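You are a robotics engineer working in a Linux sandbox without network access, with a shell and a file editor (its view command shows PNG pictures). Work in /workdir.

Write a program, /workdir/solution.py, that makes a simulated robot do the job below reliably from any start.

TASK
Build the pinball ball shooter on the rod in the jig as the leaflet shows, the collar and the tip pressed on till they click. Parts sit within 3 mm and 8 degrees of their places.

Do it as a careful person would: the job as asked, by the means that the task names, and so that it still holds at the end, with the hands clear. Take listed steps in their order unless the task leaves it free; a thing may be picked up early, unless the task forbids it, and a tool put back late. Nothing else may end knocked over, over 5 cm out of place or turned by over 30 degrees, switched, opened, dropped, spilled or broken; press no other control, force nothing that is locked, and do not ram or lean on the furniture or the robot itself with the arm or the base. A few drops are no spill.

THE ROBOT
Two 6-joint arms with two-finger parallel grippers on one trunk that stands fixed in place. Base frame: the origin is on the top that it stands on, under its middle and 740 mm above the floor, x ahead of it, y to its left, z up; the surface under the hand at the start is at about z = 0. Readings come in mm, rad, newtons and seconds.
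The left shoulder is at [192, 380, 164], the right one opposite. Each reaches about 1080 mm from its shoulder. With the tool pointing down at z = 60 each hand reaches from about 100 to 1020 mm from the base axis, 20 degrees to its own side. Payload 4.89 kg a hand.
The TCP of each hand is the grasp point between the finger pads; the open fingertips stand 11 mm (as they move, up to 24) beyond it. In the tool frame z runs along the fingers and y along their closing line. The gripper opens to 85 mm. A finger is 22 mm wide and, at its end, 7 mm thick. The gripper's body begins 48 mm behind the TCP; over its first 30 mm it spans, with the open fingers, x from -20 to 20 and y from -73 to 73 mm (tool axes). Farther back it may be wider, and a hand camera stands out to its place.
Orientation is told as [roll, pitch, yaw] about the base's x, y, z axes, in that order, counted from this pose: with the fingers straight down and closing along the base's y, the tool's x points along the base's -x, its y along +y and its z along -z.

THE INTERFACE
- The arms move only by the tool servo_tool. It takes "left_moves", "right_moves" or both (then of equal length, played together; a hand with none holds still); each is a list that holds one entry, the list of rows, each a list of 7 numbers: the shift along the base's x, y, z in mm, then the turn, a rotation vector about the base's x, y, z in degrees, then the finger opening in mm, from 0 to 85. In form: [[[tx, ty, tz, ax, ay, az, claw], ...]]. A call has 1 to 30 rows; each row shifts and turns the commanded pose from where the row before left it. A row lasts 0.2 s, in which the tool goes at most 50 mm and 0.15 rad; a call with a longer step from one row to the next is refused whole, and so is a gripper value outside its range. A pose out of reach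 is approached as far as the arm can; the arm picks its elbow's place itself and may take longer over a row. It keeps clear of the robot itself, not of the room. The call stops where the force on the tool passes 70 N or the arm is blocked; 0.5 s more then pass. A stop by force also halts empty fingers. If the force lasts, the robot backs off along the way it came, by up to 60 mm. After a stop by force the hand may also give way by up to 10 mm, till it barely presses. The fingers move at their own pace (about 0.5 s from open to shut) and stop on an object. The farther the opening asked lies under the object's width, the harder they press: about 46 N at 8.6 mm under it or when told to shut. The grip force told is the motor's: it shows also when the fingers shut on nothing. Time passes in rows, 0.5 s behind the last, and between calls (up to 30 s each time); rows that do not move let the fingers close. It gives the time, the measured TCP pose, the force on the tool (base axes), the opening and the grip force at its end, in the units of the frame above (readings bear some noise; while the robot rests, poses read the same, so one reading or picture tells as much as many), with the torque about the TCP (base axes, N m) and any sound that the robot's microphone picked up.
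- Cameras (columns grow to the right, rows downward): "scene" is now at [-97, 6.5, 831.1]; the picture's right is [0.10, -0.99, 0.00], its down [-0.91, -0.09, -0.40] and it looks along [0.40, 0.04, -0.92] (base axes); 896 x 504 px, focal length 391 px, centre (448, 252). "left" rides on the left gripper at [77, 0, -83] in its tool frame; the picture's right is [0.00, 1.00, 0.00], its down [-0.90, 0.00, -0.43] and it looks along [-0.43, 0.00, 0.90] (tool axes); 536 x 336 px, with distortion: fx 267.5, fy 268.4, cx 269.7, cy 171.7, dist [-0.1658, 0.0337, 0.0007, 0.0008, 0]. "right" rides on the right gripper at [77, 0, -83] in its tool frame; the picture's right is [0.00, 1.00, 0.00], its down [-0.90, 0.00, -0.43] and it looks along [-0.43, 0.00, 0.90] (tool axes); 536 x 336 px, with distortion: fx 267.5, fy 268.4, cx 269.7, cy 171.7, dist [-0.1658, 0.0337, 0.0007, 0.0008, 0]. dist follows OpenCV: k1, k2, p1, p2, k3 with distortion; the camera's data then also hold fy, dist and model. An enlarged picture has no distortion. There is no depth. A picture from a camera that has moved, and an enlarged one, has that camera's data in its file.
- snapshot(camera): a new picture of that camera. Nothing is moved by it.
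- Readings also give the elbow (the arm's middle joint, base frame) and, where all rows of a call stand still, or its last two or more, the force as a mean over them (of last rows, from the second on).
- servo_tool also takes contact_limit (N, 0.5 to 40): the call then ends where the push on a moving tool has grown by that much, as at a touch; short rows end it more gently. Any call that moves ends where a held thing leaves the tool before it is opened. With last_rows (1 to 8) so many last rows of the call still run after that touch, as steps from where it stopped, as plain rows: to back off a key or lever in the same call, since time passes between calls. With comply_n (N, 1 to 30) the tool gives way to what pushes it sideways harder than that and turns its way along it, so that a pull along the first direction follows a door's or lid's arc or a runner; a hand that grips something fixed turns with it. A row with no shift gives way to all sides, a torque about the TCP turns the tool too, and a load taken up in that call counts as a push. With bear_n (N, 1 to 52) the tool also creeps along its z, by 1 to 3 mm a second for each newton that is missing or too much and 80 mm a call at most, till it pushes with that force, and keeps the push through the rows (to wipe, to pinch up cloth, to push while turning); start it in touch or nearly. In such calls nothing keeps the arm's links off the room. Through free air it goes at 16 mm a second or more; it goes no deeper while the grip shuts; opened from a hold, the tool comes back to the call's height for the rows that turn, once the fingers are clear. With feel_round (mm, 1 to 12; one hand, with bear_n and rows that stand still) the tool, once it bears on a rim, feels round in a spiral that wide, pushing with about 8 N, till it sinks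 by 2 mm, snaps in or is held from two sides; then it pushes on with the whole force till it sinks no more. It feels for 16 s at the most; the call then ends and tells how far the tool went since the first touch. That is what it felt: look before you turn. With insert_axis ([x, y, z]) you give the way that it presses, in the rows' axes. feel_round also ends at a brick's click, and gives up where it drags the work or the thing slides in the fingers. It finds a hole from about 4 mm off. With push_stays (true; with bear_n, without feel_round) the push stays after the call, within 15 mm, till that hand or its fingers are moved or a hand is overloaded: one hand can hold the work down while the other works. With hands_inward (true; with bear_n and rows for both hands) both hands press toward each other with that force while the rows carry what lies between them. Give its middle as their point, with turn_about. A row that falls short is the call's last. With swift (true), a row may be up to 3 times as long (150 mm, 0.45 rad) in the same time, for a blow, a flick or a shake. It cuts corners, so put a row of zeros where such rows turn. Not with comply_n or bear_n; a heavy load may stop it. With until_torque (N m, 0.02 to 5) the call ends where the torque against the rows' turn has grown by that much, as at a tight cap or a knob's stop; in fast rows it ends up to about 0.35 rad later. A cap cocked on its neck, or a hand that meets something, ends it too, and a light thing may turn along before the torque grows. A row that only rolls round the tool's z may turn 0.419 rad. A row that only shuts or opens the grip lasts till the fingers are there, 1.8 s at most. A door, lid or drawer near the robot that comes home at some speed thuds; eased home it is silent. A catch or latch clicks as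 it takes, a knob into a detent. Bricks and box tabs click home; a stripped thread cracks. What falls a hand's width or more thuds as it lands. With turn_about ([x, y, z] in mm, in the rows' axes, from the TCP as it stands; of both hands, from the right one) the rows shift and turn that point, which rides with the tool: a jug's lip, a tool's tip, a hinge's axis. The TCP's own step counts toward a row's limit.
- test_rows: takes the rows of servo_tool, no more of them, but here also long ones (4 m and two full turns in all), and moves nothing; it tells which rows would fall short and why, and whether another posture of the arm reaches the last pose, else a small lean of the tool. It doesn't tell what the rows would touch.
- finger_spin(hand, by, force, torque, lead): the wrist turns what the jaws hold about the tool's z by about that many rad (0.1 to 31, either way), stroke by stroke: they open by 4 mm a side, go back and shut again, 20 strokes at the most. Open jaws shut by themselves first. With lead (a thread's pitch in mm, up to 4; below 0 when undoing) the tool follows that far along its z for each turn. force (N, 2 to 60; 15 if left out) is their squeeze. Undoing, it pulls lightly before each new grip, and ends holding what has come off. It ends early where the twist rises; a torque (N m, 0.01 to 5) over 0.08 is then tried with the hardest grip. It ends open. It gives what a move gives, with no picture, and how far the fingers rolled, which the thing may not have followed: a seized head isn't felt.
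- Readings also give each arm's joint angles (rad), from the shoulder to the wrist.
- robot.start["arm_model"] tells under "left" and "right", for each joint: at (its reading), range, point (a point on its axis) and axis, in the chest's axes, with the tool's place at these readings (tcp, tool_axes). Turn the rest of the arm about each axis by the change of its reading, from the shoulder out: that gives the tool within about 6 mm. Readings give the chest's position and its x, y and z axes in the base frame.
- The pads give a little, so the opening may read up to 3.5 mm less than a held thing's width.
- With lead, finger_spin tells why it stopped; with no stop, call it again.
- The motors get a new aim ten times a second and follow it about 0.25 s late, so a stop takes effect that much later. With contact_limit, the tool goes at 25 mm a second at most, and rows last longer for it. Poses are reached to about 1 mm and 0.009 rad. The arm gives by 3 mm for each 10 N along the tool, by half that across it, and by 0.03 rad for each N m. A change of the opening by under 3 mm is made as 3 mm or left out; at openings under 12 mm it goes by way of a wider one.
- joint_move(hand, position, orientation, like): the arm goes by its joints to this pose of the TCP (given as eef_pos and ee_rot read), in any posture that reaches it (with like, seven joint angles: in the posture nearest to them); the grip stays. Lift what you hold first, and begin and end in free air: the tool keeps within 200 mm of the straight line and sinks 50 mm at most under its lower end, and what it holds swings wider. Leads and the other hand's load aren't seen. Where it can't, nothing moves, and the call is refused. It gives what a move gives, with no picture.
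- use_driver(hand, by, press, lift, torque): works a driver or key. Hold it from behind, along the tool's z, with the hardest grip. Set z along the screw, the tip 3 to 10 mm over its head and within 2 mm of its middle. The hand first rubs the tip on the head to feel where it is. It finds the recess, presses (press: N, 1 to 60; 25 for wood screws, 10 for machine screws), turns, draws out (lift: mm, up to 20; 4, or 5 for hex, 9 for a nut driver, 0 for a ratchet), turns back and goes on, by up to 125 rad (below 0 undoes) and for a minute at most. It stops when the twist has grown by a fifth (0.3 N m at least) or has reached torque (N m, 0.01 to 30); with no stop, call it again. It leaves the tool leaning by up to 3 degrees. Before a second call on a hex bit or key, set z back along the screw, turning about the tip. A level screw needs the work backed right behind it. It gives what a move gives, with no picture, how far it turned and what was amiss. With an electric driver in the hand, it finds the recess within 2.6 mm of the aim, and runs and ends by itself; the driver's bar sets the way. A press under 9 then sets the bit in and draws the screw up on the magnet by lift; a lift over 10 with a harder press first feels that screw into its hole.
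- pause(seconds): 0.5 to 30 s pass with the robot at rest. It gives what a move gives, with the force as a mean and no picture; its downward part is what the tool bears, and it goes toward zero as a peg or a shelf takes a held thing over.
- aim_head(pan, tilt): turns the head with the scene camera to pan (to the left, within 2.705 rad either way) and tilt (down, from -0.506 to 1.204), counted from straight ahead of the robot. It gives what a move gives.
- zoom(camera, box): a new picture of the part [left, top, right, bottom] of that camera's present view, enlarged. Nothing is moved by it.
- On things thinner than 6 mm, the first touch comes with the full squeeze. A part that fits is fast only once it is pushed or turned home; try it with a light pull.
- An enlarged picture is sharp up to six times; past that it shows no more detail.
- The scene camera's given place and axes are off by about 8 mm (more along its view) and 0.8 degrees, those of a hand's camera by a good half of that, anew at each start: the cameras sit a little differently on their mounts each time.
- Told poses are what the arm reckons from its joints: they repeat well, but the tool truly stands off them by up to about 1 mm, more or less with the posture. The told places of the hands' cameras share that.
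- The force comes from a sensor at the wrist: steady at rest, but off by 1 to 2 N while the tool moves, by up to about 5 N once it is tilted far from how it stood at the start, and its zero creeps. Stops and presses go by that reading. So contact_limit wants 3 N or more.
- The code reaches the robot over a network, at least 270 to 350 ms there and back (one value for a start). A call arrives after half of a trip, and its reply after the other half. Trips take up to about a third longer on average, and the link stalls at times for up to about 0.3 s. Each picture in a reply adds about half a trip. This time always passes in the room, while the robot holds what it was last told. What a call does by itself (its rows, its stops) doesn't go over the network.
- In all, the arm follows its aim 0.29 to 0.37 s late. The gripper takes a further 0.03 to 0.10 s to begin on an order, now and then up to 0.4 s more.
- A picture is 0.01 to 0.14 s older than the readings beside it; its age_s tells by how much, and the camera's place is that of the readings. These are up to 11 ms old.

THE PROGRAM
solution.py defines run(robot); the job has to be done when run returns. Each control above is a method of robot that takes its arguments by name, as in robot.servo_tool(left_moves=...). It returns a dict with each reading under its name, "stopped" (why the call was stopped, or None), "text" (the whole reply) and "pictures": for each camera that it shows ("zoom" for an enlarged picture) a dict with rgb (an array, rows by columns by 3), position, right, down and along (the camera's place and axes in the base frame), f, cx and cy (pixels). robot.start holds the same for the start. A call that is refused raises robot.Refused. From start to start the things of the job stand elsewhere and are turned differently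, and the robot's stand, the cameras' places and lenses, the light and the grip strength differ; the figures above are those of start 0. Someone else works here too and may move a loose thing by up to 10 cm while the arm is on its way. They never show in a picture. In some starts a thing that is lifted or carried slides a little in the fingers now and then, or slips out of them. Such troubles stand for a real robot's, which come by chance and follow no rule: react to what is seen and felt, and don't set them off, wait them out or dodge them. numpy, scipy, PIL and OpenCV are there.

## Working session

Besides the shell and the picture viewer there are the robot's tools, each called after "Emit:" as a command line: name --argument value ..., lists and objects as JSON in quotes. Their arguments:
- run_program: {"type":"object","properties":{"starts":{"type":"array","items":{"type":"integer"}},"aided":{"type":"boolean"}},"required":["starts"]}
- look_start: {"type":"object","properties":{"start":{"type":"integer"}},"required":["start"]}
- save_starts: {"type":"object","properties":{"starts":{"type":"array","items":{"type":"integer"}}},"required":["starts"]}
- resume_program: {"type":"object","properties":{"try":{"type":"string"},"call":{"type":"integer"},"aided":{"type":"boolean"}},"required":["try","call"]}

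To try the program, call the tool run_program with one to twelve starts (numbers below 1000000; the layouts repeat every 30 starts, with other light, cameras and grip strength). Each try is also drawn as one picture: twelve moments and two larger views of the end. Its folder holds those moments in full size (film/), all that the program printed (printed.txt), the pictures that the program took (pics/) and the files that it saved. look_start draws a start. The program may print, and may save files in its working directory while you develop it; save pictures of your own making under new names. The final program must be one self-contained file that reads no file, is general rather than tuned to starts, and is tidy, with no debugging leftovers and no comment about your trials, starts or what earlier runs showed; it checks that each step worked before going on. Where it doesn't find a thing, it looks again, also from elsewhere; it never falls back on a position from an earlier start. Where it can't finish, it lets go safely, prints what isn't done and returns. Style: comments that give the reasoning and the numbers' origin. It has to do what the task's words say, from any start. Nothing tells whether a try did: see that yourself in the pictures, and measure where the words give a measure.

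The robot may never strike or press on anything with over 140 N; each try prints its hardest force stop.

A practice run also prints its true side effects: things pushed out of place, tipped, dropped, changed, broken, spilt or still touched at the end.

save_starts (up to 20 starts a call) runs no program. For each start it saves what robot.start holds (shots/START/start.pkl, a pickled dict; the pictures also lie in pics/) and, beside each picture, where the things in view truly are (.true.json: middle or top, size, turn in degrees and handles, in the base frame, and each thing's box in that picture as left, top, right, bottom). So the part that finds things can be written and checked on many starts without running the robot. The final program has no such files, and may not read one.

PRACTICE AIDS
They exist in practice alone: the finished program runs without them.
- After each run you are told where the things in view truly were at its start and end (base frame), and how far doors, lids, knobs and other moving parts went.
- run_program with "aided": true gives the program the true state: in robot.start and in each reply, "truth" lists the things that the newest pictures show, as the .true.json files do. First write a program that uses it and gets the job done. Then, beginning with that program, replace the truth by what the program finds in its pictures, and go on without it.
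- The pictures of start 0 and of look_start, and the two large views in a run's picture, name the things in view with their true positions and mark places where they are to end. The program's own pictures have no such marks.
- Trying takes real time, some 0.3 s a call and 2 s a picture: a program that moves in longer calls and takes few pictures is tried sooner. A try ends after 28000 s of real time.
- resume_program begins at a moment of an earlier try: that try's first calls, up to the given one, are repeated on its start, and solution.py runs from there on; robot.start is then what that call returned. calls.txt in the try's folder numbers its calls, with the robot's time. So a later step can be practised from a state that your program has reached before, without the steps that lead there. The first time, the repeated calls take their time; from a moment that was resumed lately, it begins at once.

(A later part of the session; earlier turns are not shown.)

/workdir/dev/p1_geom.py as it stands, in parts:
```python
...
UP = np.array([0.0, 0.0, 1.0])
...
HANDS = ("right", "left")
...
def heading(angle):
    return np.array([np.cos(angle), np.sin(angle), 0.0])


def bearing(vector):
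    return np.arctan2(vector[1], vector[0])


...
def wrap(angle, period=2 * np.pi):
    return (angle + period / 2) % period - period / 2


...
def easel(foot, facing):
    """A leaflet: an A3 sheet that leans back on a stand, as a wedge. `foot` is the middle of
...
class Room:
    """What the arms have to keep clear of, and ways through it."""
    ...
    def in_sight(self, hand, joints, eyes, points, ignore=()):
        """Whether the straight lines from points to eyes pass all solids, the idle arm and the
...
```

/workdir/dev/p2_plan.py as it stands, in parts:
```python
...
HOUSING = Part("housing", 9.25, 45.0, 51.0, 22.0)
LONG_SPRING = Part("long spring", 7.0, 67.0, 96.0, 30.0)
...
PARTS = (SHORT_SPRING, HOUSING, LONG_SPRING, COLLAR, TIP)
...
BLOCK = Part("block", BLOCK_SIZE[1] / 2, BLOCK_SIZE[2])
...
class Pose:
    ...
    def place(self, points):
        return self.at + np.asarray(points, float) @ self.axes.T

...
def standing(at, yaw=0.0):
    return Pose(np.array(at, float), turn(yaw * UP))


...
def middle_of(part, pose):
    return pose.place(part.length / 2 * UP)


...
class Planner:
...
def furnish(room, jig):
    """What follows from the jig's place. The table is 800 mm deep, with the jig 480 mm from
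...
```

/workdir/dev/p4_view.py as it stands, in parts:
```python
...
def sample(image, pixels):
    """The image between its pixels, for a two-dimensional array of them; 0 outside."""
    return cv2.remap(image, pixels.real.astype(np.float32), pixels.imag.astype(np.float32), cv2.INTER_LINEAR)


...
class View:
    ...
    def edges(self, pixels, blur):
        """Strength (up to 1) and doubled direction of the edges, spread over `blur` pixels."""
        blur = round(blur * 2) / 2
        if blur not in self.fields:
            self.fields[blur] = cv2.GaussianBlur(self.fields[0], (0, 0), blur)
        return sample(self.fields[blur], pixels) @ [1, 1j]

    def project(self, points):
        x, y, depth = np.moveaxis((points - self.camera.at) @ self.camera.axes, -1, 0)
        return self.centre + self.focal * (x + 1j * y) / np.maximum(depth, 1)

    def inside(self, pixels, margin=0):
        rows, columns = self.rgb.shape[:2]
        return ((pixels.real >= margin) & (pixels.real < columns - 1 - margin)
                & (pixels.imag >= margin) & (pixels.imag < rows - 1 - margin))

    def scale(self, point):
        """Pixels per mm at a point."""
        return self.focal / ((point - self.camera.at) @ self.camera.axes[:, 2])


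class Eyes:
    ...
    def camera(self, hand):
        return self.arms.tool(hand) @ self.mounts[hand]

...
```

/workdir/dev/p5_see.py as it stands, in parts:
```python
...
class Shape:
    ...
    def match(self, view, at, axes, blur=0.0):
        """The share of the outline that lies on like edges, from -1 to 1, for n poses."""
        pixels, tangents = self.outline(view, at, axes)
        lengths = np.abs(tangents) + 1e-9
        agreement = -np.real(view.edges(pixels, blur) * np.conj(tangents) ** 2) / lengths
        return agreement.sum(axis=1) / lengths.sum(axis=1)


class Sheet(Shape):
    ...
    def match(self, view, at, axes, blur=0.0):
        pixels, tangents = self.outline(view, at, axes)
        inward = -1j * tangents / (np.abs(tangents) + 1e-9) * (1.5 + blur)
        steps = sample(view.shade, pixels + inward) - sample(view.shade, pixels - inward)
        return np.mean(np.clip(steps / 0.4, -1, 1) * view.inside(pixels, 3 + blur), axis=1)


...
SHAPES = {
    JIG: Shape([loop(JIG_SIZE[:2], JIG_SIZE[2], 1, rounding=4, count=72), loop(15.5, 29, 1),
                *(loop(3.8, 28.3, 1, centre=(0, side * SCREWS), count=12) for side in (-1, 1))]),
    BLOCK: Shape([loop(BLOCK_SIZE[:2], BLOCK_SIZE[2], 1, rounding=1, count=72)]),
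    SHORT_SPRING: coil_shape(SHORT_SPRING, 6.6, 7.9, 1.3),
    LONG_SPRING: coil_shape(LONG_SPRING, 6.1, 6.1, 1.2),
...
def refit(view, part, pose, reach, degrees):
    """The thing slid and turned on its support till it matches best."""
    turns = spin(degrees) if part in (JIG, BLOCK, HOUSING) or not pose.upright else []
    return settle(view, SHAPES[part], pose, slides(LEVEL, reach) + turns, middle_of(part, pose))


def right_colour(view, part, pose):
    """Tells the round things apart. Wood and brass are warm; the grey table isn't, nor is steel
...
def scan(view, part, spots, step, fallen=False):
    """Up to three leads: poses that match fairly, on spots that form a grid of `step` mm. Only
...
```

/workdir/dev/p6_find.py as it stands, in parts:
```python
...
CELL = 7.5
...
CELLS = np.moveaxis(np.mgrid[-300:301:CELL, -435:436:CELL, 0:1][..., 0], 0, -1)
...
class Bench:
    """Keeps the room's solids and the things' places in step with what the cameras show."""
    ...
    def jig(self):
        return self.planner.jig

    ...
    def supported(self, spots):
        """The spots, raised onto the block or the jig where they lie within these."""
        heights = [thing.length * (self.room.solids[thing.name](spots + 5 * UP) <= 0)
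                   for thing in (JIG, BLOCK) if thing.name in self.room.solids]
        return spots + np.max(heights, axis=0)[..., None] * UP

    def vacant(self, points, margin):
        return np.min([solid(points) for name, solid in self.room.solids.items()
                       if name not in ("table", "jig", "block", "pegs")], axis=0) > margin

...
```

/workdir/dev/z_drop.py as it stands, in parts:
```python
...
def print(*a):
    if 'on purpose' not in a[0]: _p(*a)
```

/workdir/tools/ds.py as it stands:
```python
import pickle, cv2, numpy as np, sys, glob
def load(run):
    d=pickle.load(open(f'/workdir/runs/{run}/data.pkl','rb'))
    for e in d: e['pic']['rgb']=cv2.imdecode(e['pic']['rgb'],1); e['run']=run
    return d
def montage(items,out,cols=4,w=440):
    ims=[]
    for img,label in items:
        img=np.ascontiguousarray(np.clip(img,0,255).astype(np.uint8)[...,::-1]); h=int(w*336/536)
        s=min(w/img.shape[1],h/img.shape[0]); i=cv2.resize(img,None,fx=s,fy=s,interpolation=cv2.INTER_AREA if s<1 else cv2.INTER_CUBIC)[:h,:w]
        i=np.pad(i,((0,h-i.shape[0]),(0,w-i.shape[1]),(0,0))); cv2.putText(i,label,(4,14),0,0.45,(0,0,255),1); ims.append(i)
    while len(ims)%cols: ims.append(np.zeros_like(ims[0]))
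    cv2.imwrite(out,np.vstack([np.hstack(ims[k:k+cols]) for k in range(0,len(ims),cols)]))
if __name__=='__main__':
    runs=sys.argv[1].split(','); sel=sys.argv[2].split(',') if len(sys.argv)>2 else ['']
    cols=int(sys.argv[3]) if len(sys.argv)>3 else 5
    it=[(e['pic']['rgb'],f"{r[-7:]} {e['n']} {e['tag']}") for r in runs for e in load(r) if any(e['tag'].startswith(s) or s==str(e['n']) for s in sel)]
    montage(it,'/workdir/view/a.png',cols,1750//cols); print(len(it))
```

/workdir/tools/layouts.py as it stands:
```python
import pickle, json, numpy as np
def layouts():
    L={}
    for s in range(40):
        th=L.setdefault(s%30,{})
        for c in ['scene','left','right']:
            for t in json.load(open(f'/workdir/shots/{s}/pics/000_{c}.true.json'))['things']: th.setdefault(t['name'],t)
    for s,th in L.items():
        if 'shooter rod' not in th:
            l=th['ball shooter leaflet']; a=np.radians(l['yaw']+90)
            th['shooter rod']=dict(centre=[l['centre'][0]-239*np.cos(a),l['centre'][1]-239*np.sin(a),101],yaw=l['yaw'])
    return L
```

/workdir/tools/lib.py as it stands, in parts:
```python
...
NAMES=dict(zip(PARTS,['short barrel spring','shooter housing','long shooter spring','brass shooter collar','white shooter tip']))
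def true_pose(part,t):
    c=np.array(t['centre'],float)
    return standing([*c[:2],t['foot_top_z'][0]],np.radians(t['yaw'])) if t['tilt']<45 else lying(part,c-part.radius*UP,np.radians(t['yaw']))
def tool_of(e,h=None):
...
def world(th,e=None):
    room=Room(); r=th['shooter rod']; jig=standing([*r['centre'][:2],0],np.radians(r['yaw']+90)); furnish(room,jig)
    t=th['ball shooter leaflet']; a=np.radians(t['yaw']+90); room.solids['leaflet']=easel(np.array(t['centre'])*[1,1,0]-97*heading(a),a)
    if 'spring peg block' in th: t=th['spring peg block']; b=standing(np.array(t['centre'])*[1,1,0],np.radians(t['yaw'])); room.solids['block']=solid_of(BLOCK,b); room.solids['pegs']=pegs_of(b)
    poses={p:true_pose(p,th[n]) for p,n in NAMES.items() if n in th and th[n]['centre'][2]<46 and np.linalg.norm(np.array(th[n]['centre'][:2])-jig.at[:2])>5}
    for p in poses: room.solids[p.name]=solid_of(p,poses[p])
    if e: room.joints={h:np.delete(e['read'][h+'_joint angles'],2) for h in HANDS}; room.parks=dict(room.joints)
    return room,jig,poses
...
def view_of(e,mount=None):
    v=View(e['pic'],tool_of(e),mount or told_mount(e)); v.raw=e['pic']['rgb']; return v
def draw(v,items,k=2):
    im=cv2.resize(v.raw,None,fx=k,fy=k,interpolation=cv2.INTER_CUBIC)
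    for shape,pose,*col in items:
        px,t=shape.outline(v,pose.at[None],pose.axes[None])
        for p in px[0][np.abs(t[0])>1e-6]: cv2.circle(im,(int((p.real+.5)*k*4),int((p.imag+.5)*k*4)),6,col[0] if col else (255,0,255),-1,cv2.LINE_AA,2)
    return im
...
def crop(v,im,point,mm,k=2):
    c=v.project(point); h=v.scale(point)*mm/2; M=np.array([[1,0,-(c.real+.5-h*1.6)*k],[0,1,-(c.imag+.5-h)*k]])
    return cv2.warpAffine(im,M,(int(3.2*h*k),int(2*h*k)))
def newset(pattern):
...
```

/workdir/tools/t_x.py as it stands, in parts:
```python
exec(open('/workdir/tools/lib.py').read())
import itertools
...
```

View /workdir/view/a.png

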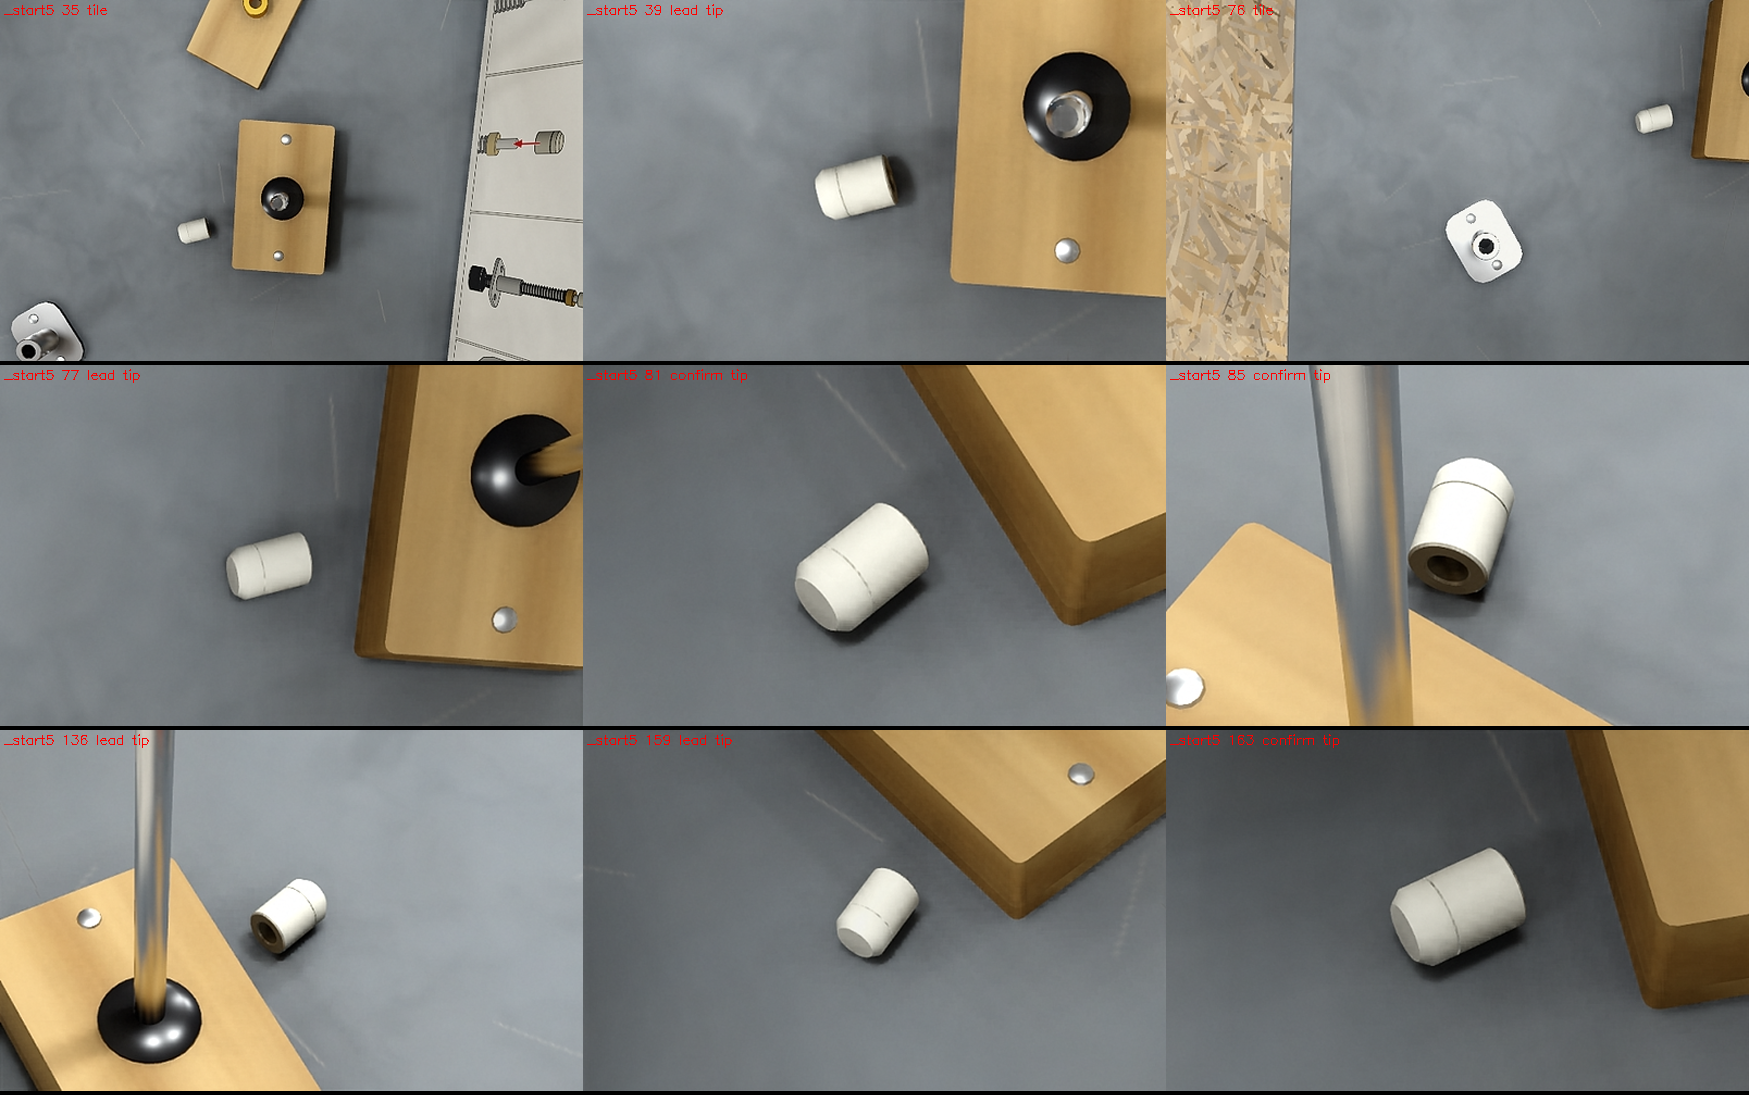

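```bash
cd /workdir && cat > tools/t_scan.py <<'E'
exec(open('/workdir/tools/lib.py').read())
def tpose(part,t):
    c=np.array(t['centre'],float)
    if t['tilt']<45 or t['tilt']>170: return standing([*c[:2],round(t['foot_top_z'][0])],np.radians(t['yaw']))
    return None
pat,fallen,share=sys.argv[1],int(sys.argv[2]),sys.argv[3]
res={}; T=0; k=0
for e in newset(pat):
    if e['tag']!='tile' or 'shooter rod' not in e['truth']: continue
    k+=1
    if k%int(share[2])!=int(share[0]): continue
    v=view_of(e,e['mount'])
    if v.focal<450: continue
    th=e['truth']; r=th['shooter rod']; jig=standing([*r['centre'][:2],0],np.radians(r['yaw']+90))
    b=Bench.__new__(Bench); b.room=Room(); furnish(b.room,jig); b.places={}
    if 'spring peg block' in th: t=th['spring peg block']; b.place(BLOCK,standing(np.array(t['centre'])*[1,1,0],np.radians(t['yaw'])))
    if 'ball shooter leaflet' in th: t=th['ball shooter leaflet']; a=np.radians(t['yaw']+90); b.room.solids['leaflet']=easel(np.array(t['centre'])*[1,1,0]-97*heading(a),a)
    b.room.joints={h:np.delete(e['read'][h+'_joint angles'],2) for h in HANDS}
    cells=jig.place(CELLS); within=(np.mgrid[:3,:3,:1].reshape(3,-1).T-[1,1,0])*CELL/3
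    shown=v.inside(v.project(cells),4)&b.vacant(cells+8*UP,0)
    shown[shown]=b.room.in_sight(e['hand'],b.room.joints[e['hand']],v.camera.at,b.supported(cells[shown])+8*UP)
    if not shown.any(): continue
    spots=b.supported((cells[shown][:,None]+within).reshape(-1,3))
    for p,n in NAMES.items():
        if n not in e['now']: continue
        t=th[n]; c=np.array(t['centre'],float)
        if np.linalg.norm(c[:2]-jig.at[:2])<6 or not v.inside(v.project(c*[1,1,0]),28) or np.linalg.norm(spots[:,:2]-c[:2],axis=1).min()>2.5: continue
        t0=time.time(); leads=scan(v,p,spots,2.5,fallen); T+=time.time()-t0
        up=t['tilt']<45 or t['tilt']>135
        good=[np.linalg.norm((middle_of(p,l)-c)[:2])<(4.5 if up else 6) and l.upright==up and (up and p is not HOUSING or abs(wrap(np.degrees(bearing(l.axes[:,0 if up else 2]))-t['yaw'],180))<15) for l in leads]
        res.setdefault(p.name,[]).append(good.index(True) if any(good) else 9)
        if not any(good): print('MISS',e['run'],e['n'],p.name,t['tilt'],'px',np.round(v.project(c)),[(np.round((middle_of(p,l)-c)[:2]).tolist(),bool(l.upright)) for l in leads])
for p,r in res.items(): print(p,dict(Counter(r)))
print('time per scan',T/sum(map(len,res.values())))
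E
export OMP_NUM_THREADS=1 OPENBLAS_NUM_THREADS=1; (timeout 560 python tools/t_scan.py '017_*' 0 0/1 > /tmp/s0.txt 2>&1 &) ; timeout 560 python tools/t_scan.py '018_*' 1 0/2 2>&1 | tail -40; cat /tmp/s0.txt
```

```text
MISS 018_start10 87 long spring 0 px (96+230j) []
MISS 018_start10 330 long spring 0 px (337+305j) [([-3.0, 5.0], False)]
MISS 018_start10 435 long spring 0 px (393+296j) [([2.0, 2.0], False), ([1.0, -5.0], False)]
MISS 018_start10 575 long spring 0 px (456+254j) []
MISS 018_start21 33 collar 0 px (164+153j) [([54.0, 72.0], False), ([47.0, 92.0], False), ([51.0, 240.0], False)]
MISS 018_start21 135 long spring 0 px (145+143j) [([-38.0, 81.0], True), ([-160.0, 111.0], False)]
MISS 018_start21 222 housing 107 px (321+180j) [([5.0, -1.0], False), ([162.0, -36.0], False), ([182.0, -46.0], False)]
MISS 018_start21 222 tip 90 px (108+241j) [([-0.0, 6.0], False), ([-155.0, 66.0], True)]
MISS 018_start4 78 long spring 0 px (178+189j) [([-52.0, -55.0], True), ([-1.0, 2.0], False)]
MISS 018_start4 382 tip 90 px (176+108j) [([-4.0, 8.0], False), ([3.0, -5.0], True)]
MISS 018_start5 76 tip 90 px (446+107j) [([5.0, 4.0], False), ([-4.0, -5.0], True)]
MISS 018_start5 116 long spring 0 px (392+112j) [([-4.0, -69.0], True), ([-1.0, 7.0], False), ([59.0, -209.0], False)]
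MISS 018_start5 198 long spring 0 px (74+113j) [([74.0, 80.0], True)]
MISS 018_start5 288 housing 0 px (266+155j) [([120.0, 33.0], False), ([163.0, 26.0], False), ([149.0, 24.0], False)]
MISS 018_start5 586 tip 90 px (72+230j) [([-1.0, -1.0], False), ([-109.0, -72.0], False)]
MISS 018_start6 96 long spring 0 px (109+222j) [([119.0, 119.0], True), ([-46.0, -42.0], True)]
MISS 018_start6 152 long spring 0 px (418+269j) [([2.0, 4.0], False)]
MISS 018_start6 187 long spring 0 px (32+217j) [([22.0, -21.0], False), ([30.0, -20.0], False), ([-32.0, -51.0], False)]
MISS 018_start6 261 long spring 0 px (25+206j) [([-27.0, -18.0], False)]
MISS 018_start6 326 long spring 0 px (88+228j) [([75.0, -212.0], False), ([66.0, -175.0], False), ([-116.0, -264.0], False)]
MISS 018_start6 349 long spring 0 px (222+179j) [([2.0, 9.0], False), ([-3.0, -1.0], False)]
MISS 018_start6 433 long spring 0 px (11+285j) [([-1.0, 4.0], False), ([0.0, 18.0], False), ([5.0, 5.0], False)]
short spring {0: 5, 1: 2, 2: 1}
long spring {9: 15, 0: 4}
collar {0: 14, 9: 1}
housing {0: 14, 9: 2}
tip {0: 19, 9: 4}
time per scan 1.5434585883293623
MISS 017_start17 63 long spring 0 px (489+298j) [([-174.0, 35.0], True), ([-90.0, 35.0], True), ([-108.0, -340.0], True)]
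MISS 017_start18 35 collar 0 px (214+92j) []
MISS 017_start20 35 long spring 0 px (521+34j) [([-12.0, -224.0], True), ([-138.0, -320.0], True), ([-134.0, -328.0], True)]
MISS 017_start20 72 collar 0 px (328+265j) []
MISS 017_start21 113 short spring 0 px (64+195j) []
MISS 017_start21 163 short spring 0 px (445+227j) []
MISS 017_start21 163 long spring 0 px (369+317j) []
MISS 017_start21 185 short spring 0 px (302+119j) [([-85.0, -25.0], True)]
MISS 017_start21 185 long spring 0 px (164+128j) []
MISS 017_start21 195 short spring 0 px (57+196j) []
MISS 017_start21 212 short spring 0 px (196+102j) [([-92.0, -22.0], True)]
MISS 017_start21 227 collar 0 px (152+150j) []
MISS 017_start21 247 short spring 0 px (103+240j) []
MISS 017_start21 286 short spring 0 px (150+135j) [([77.0, -59.0], True), ([-22.0, 93.0], True)]
MISS 017_start23 388 tip 107 px (422+105j) [([6.0, 4.0], False), ([-149.0, 82.0], False), ([-122.0, 53.0], False)]
MISS 017_start24 35 long spring 0 px (9+102j) [([-66.0, -199.0], True), ([-142.0, -171.0], True), ([-153.0, -167.0], True)]
housing {0: 19}
collar {0: 21, 9: 3}
tip {0: 22, 9: 1}
short spring {2: 1, 0: 19, 1: 2, 9: 7}
long spring {0: 7, 9: 5, 1: 6, 2: 1}
time per scan 0.31234051261031837
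```

```bash
cd /workdir && cat > /tmp/a.py <<'E'
exec(open('/workdir/tools/lib.py').read())
C=[('017_start17',63,2),('017_start18',35,3),('017_start20',35,2),('017_start20',72,3),('017_start21',113,0),('017_start21',163,0),('017_start21',163,2),('017_start21',185,0),('017_start21',185,2),('017_start21',195,0),('017_start21',212,0),('017_start21',227,3),('017_start21',247,0),('017_start21',286,0),('017_start24',35,2),('018_start10',87,2),('018_start10',575,2),('018_start21',33,3),('018_start5',198,2),('018_start6',96,2)]
it=[];D={}
for run,n,k in C:
    if run not in D: D[run]=list(newset(run))
    e=[x for x in D[run] if x['n']==n][0]; p=PARTS[k]; v=view_of(e,e['mount']); pose=true_pose(p,e['truth'][NAMES[p]])
    f,m=refit(v,p,pose,3,10); c=SHAPES[p].match(v,f.at[None],f.axes[None],1.25*v.scale(f.at))[0]
    it.append((crop(v,draw(v,[],3),middle_of(p,f),90,3),f'{run[-7:]} {n} {p.name[:5]} m{m:.2f} c{c:.2f} {right_colour(v,p,f)}'))
montage(it,'/workdir/view/a.png',5,350)
E
python /tmp/a.py
```

```text
(no output)
```

View /workdir/view/a.png

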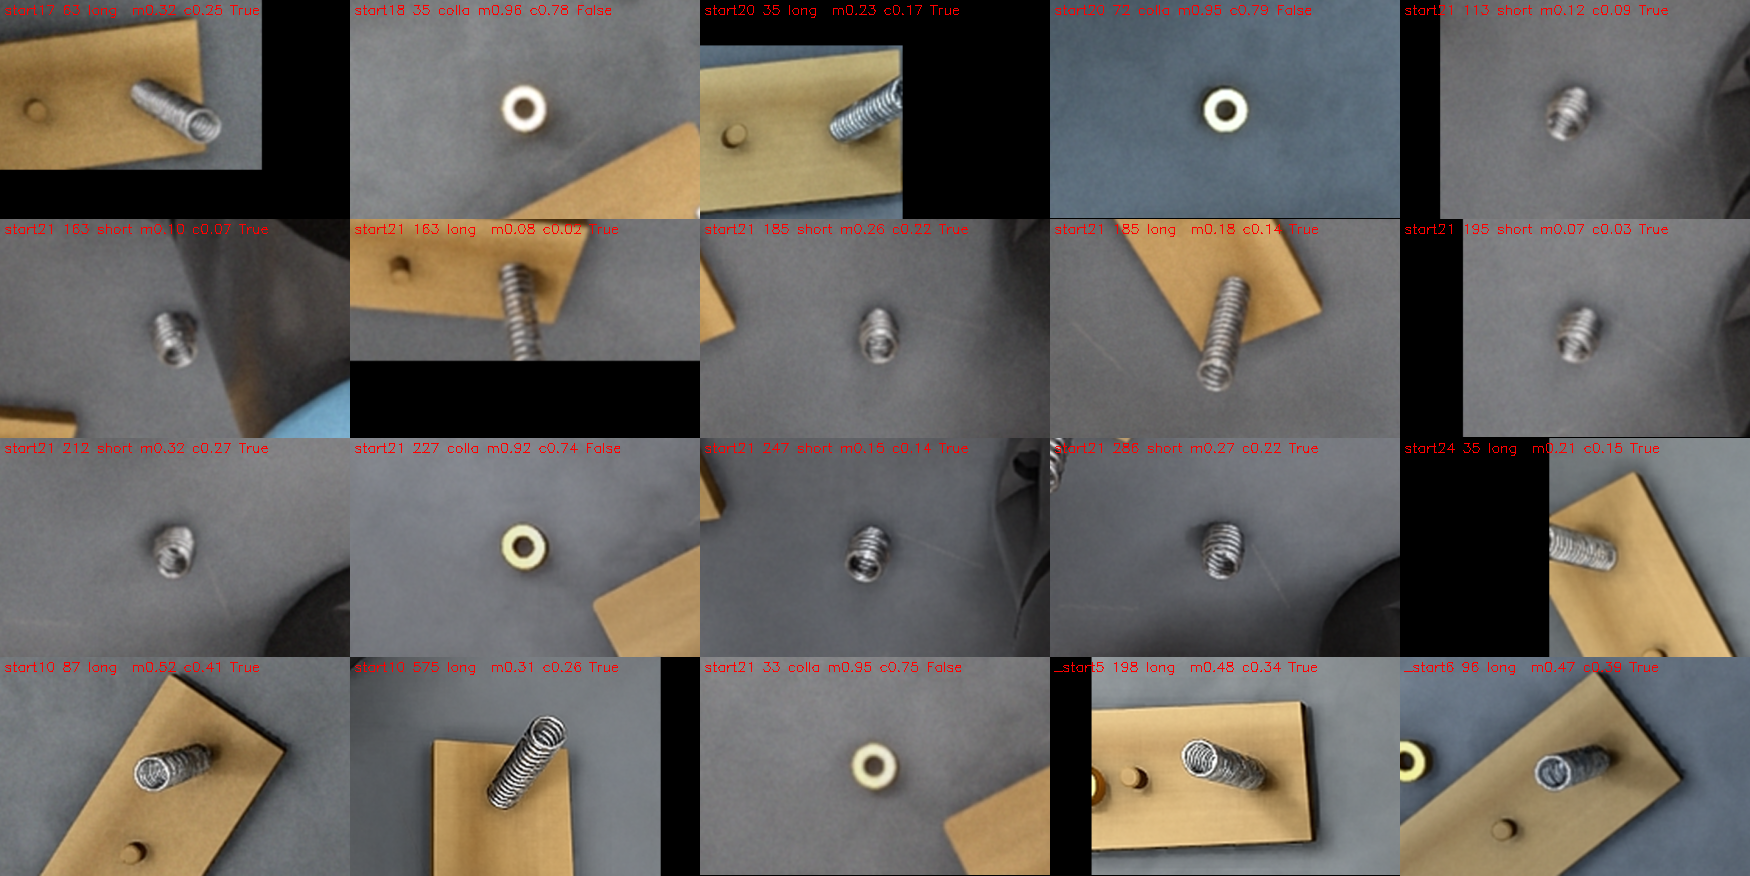

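```bash
cd /workdir && cat > tools/tiles.py <<'E'
exec(open('/workdir/tools/lib.py').read())
def bench_of(e,v):
    th=e['truth']; r=th['shooter rod']; jig=standing([*r['centre'][:2],0],np.radians(r['yaw']+90))
    b=Bench.__new__(Bench); b.room=Room(); furnish(b.room,jig); b.places={}; b.planner=Planner(b.room,jig,e['hand'])
    if 'spring peg block' in th: t=th['spring peg block']; b.place(BLOCK,standing(np.array(t['centre'])*[1,1,0],np.radians(t['yaw'])))
    if 'ball shooter leaflet' in th: t=th['ball shooter leaflet']; a=np.radians(t['yaw']+90); b.room.solids['leaflet']=easel(np.array(t['centre'])*[1,1,0]-97*heading(a),a)
    b.room.joints={h:np.delete(e['read'][h+'_joint angles'],2) for h in HANDS}
    cells=jig.place(CELLS)
    shown=v.inside(v.project(cells),4)&b.vacant(cells+8*UP,0)
    shown[shown]=b.room.in_sight(e['hand'],b.room.joints[e['hand']],v.camera.at,b.supported(cells[shown])+8*UP)
    return b,cells,shown
E
cat > /tmp/a.py <<'E'
exec(open('/workdir/tools/tiles.py').read())
R={}; N={}; low=[]
for pat in ('017_*','018_*'):
  for e in newset(pat):
    if e['tag']!='tile' or 'shooter rod' not in e['truth']: continue
    v=view_of(e,e['mount']); b,cells,shown=bench_of(e,v)
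    if not shown.any(): continue
    pts=b.supported(cells)+8*UP; px=v.project(pts); kind='far' if v.focal<450 else 'near'
    for mm in (4,6):
        s=round(2*mm*v.scale(pts[shown].mean(0)))/2
        f=(sample(cv2.GaussianBlur(v.busy,(0,0),s),px)-np.abs(v.edges(px,s)))*shown
        pk=(f==ndimage.maximum_filter(f,5))&(f>0.02)
        N.setdefault((kind,mm),[]).append([(f[pk]>t).sum() for t in (.08,.12,.16,.2)])
        for p,n in NAMES.items():
            if n not in e['now']: continue
            t=e['truth'][n]; c=np.array(t['centre'],float); d=np.linalg.norm((cells-c)[...,:2],axis=2)
            if np.linalg.norm(c[:2]-b.jig.at[:2])<6 or not v.inside(v.project(c*[1,1,0]),28) or not shown[d<9].all(): continue
            dd=np.abs(px-v.project(c))/v.scale(c); near=pk&(dd<{HOUSING:36,LONG_SPRING:40}.get(p,16))
            val=f[near].max() if near.any() else 0; R.setdefault((kind,mm,p.name),[]).append(val)
            if val<0.14 and mm==6: low.append((e['run'],e['n'],p.name,kind,round(float(val),2)))
for k in sorted(R): print(k,len(R[k]),np.percentile(R[k],[0,2,10,50]))
for k in N: print(k,np.mean(N[k],0),np.max(N[k],0))
print(low)
E
OMP_NUM_THREADS=1 timeout 570 python /tmp/a.py
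```

```text
('far', 4, 'collar') 17 [0.53 0.57 0.67 0.73]
('far', 4, 'housing') 16 [0.71 0.71 0.71 0.8 ]
('far', 4, 'long spring') 18 [0.5  0.51 0.57 0.71]
('far', 4, 'short spring') 13 [0.64 0.64 0.64 0.74]
('far', 4, 'tip') 16 [0.44 0.44 0.44 0.52]
('far', 6, 'collar') 17 [0.63 0.65 0.7  0.76]
('far', 6, 'housing') 16 [0.67 0.68 0.69 0.78]
('far', 6, 'long spring') 18 [0.42 0.46 0.54 0.65]
('far', 6, 'short spring') 13 [0.52 0.54 0.61 0.65]
('far', 6, 'tip') 16 [0.45 0.45 0.47 0.56]
('near', 4, 'collar') 57 [0.52 0.55 0.6  0.7 ]
('near', 4, 'housing') 48 [0.22 0.41 0.52 0.66]
('near', 4, 'long spring') 56 [0.39 0.46 0.53 0.7 ]
('near', 4, 'short spring') 44 [0.53 0.53 0.56 0.7 ]
('near', 4, 'tip') 64 [0.32 0.35 0.37 0.46]
('near', 6, 'collar') 57 [0.56 0.57 0.6  0.67]
('near', 6, 'housing') 48 [0.13 0.36 0.48 0.62]
('near', 6, 'long spring') 56 [0.38 0.42 0.48 0.62]
('near', 6, 'short spring') 44 [0.41 0.41 0.53 0.64]
('near', 6, 'tip') 64 [0.36 0.36 0.38 0.47]
('far', 4) [54.95 37.68 30.   26.16] [89 58 44 32]
('far', 6) [46.16 34.42 29.53 25.84] [67 46 35 32]
('near', 4) [9.11 7.25 6.3  5.54] [32 28 27 23]
('near', 6) [8.56 7.12 6.28 5.51] [29 25 24 20]
[('018_start5', 288, 'housing', 'near', 0.13)]
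```

```bash
cd /workdir && cat > /tmp/a.py <<'E'
exec(open('/workdir/tools/tiles.py').read())
it=[]
for pat in ('017_start1[6789]','017_start2[0-3]','018_start5'):
  for e in newset(pat):
    if e['tag']!='tile' or 'shooter rod' not in e['truth']: continue
    v=view_of(e,e['mount'])
    if not(v.focal<450 and not any(l.startswith(e['run']) for _,l in it) or (e['run'],e['n'])==('018_start5',288)): continue
    b,cells,shown=bench_of(e,v)
    pts=b.supported(cells)+8*UP; px=v.project(pts)
    s=round(12*v.scale(pts[shown].mean(0)))/2
    f=(sample(cv2.GaussianBlur(v.busy,(0,0),s),px)-np.abs(v.edges(px,s)))*shown
    pk=(f==ndimage.maximum_filter(f,5))&(f>0.25); im=v.raw.copy()
    for p,val in zip(px[pk],f[pk]): cv2.circle(im,(int(p.real),int(p.imag)),9,(255,0,255),1); cv2.putText(im,f'{val*100:.0f}',(int(p.real)+9,int(p.imag)),0,0.35,(0,255,0),1)
    it.append((im,f"{e['run']} {e['n']}"))
montage(it[:4]+it[-2:],'/workdir/view/a.png',3,580)
E
OMP_NUM_THREADS=1 timeout 570 python /tmp/a.py
```

```text
(no output)
```

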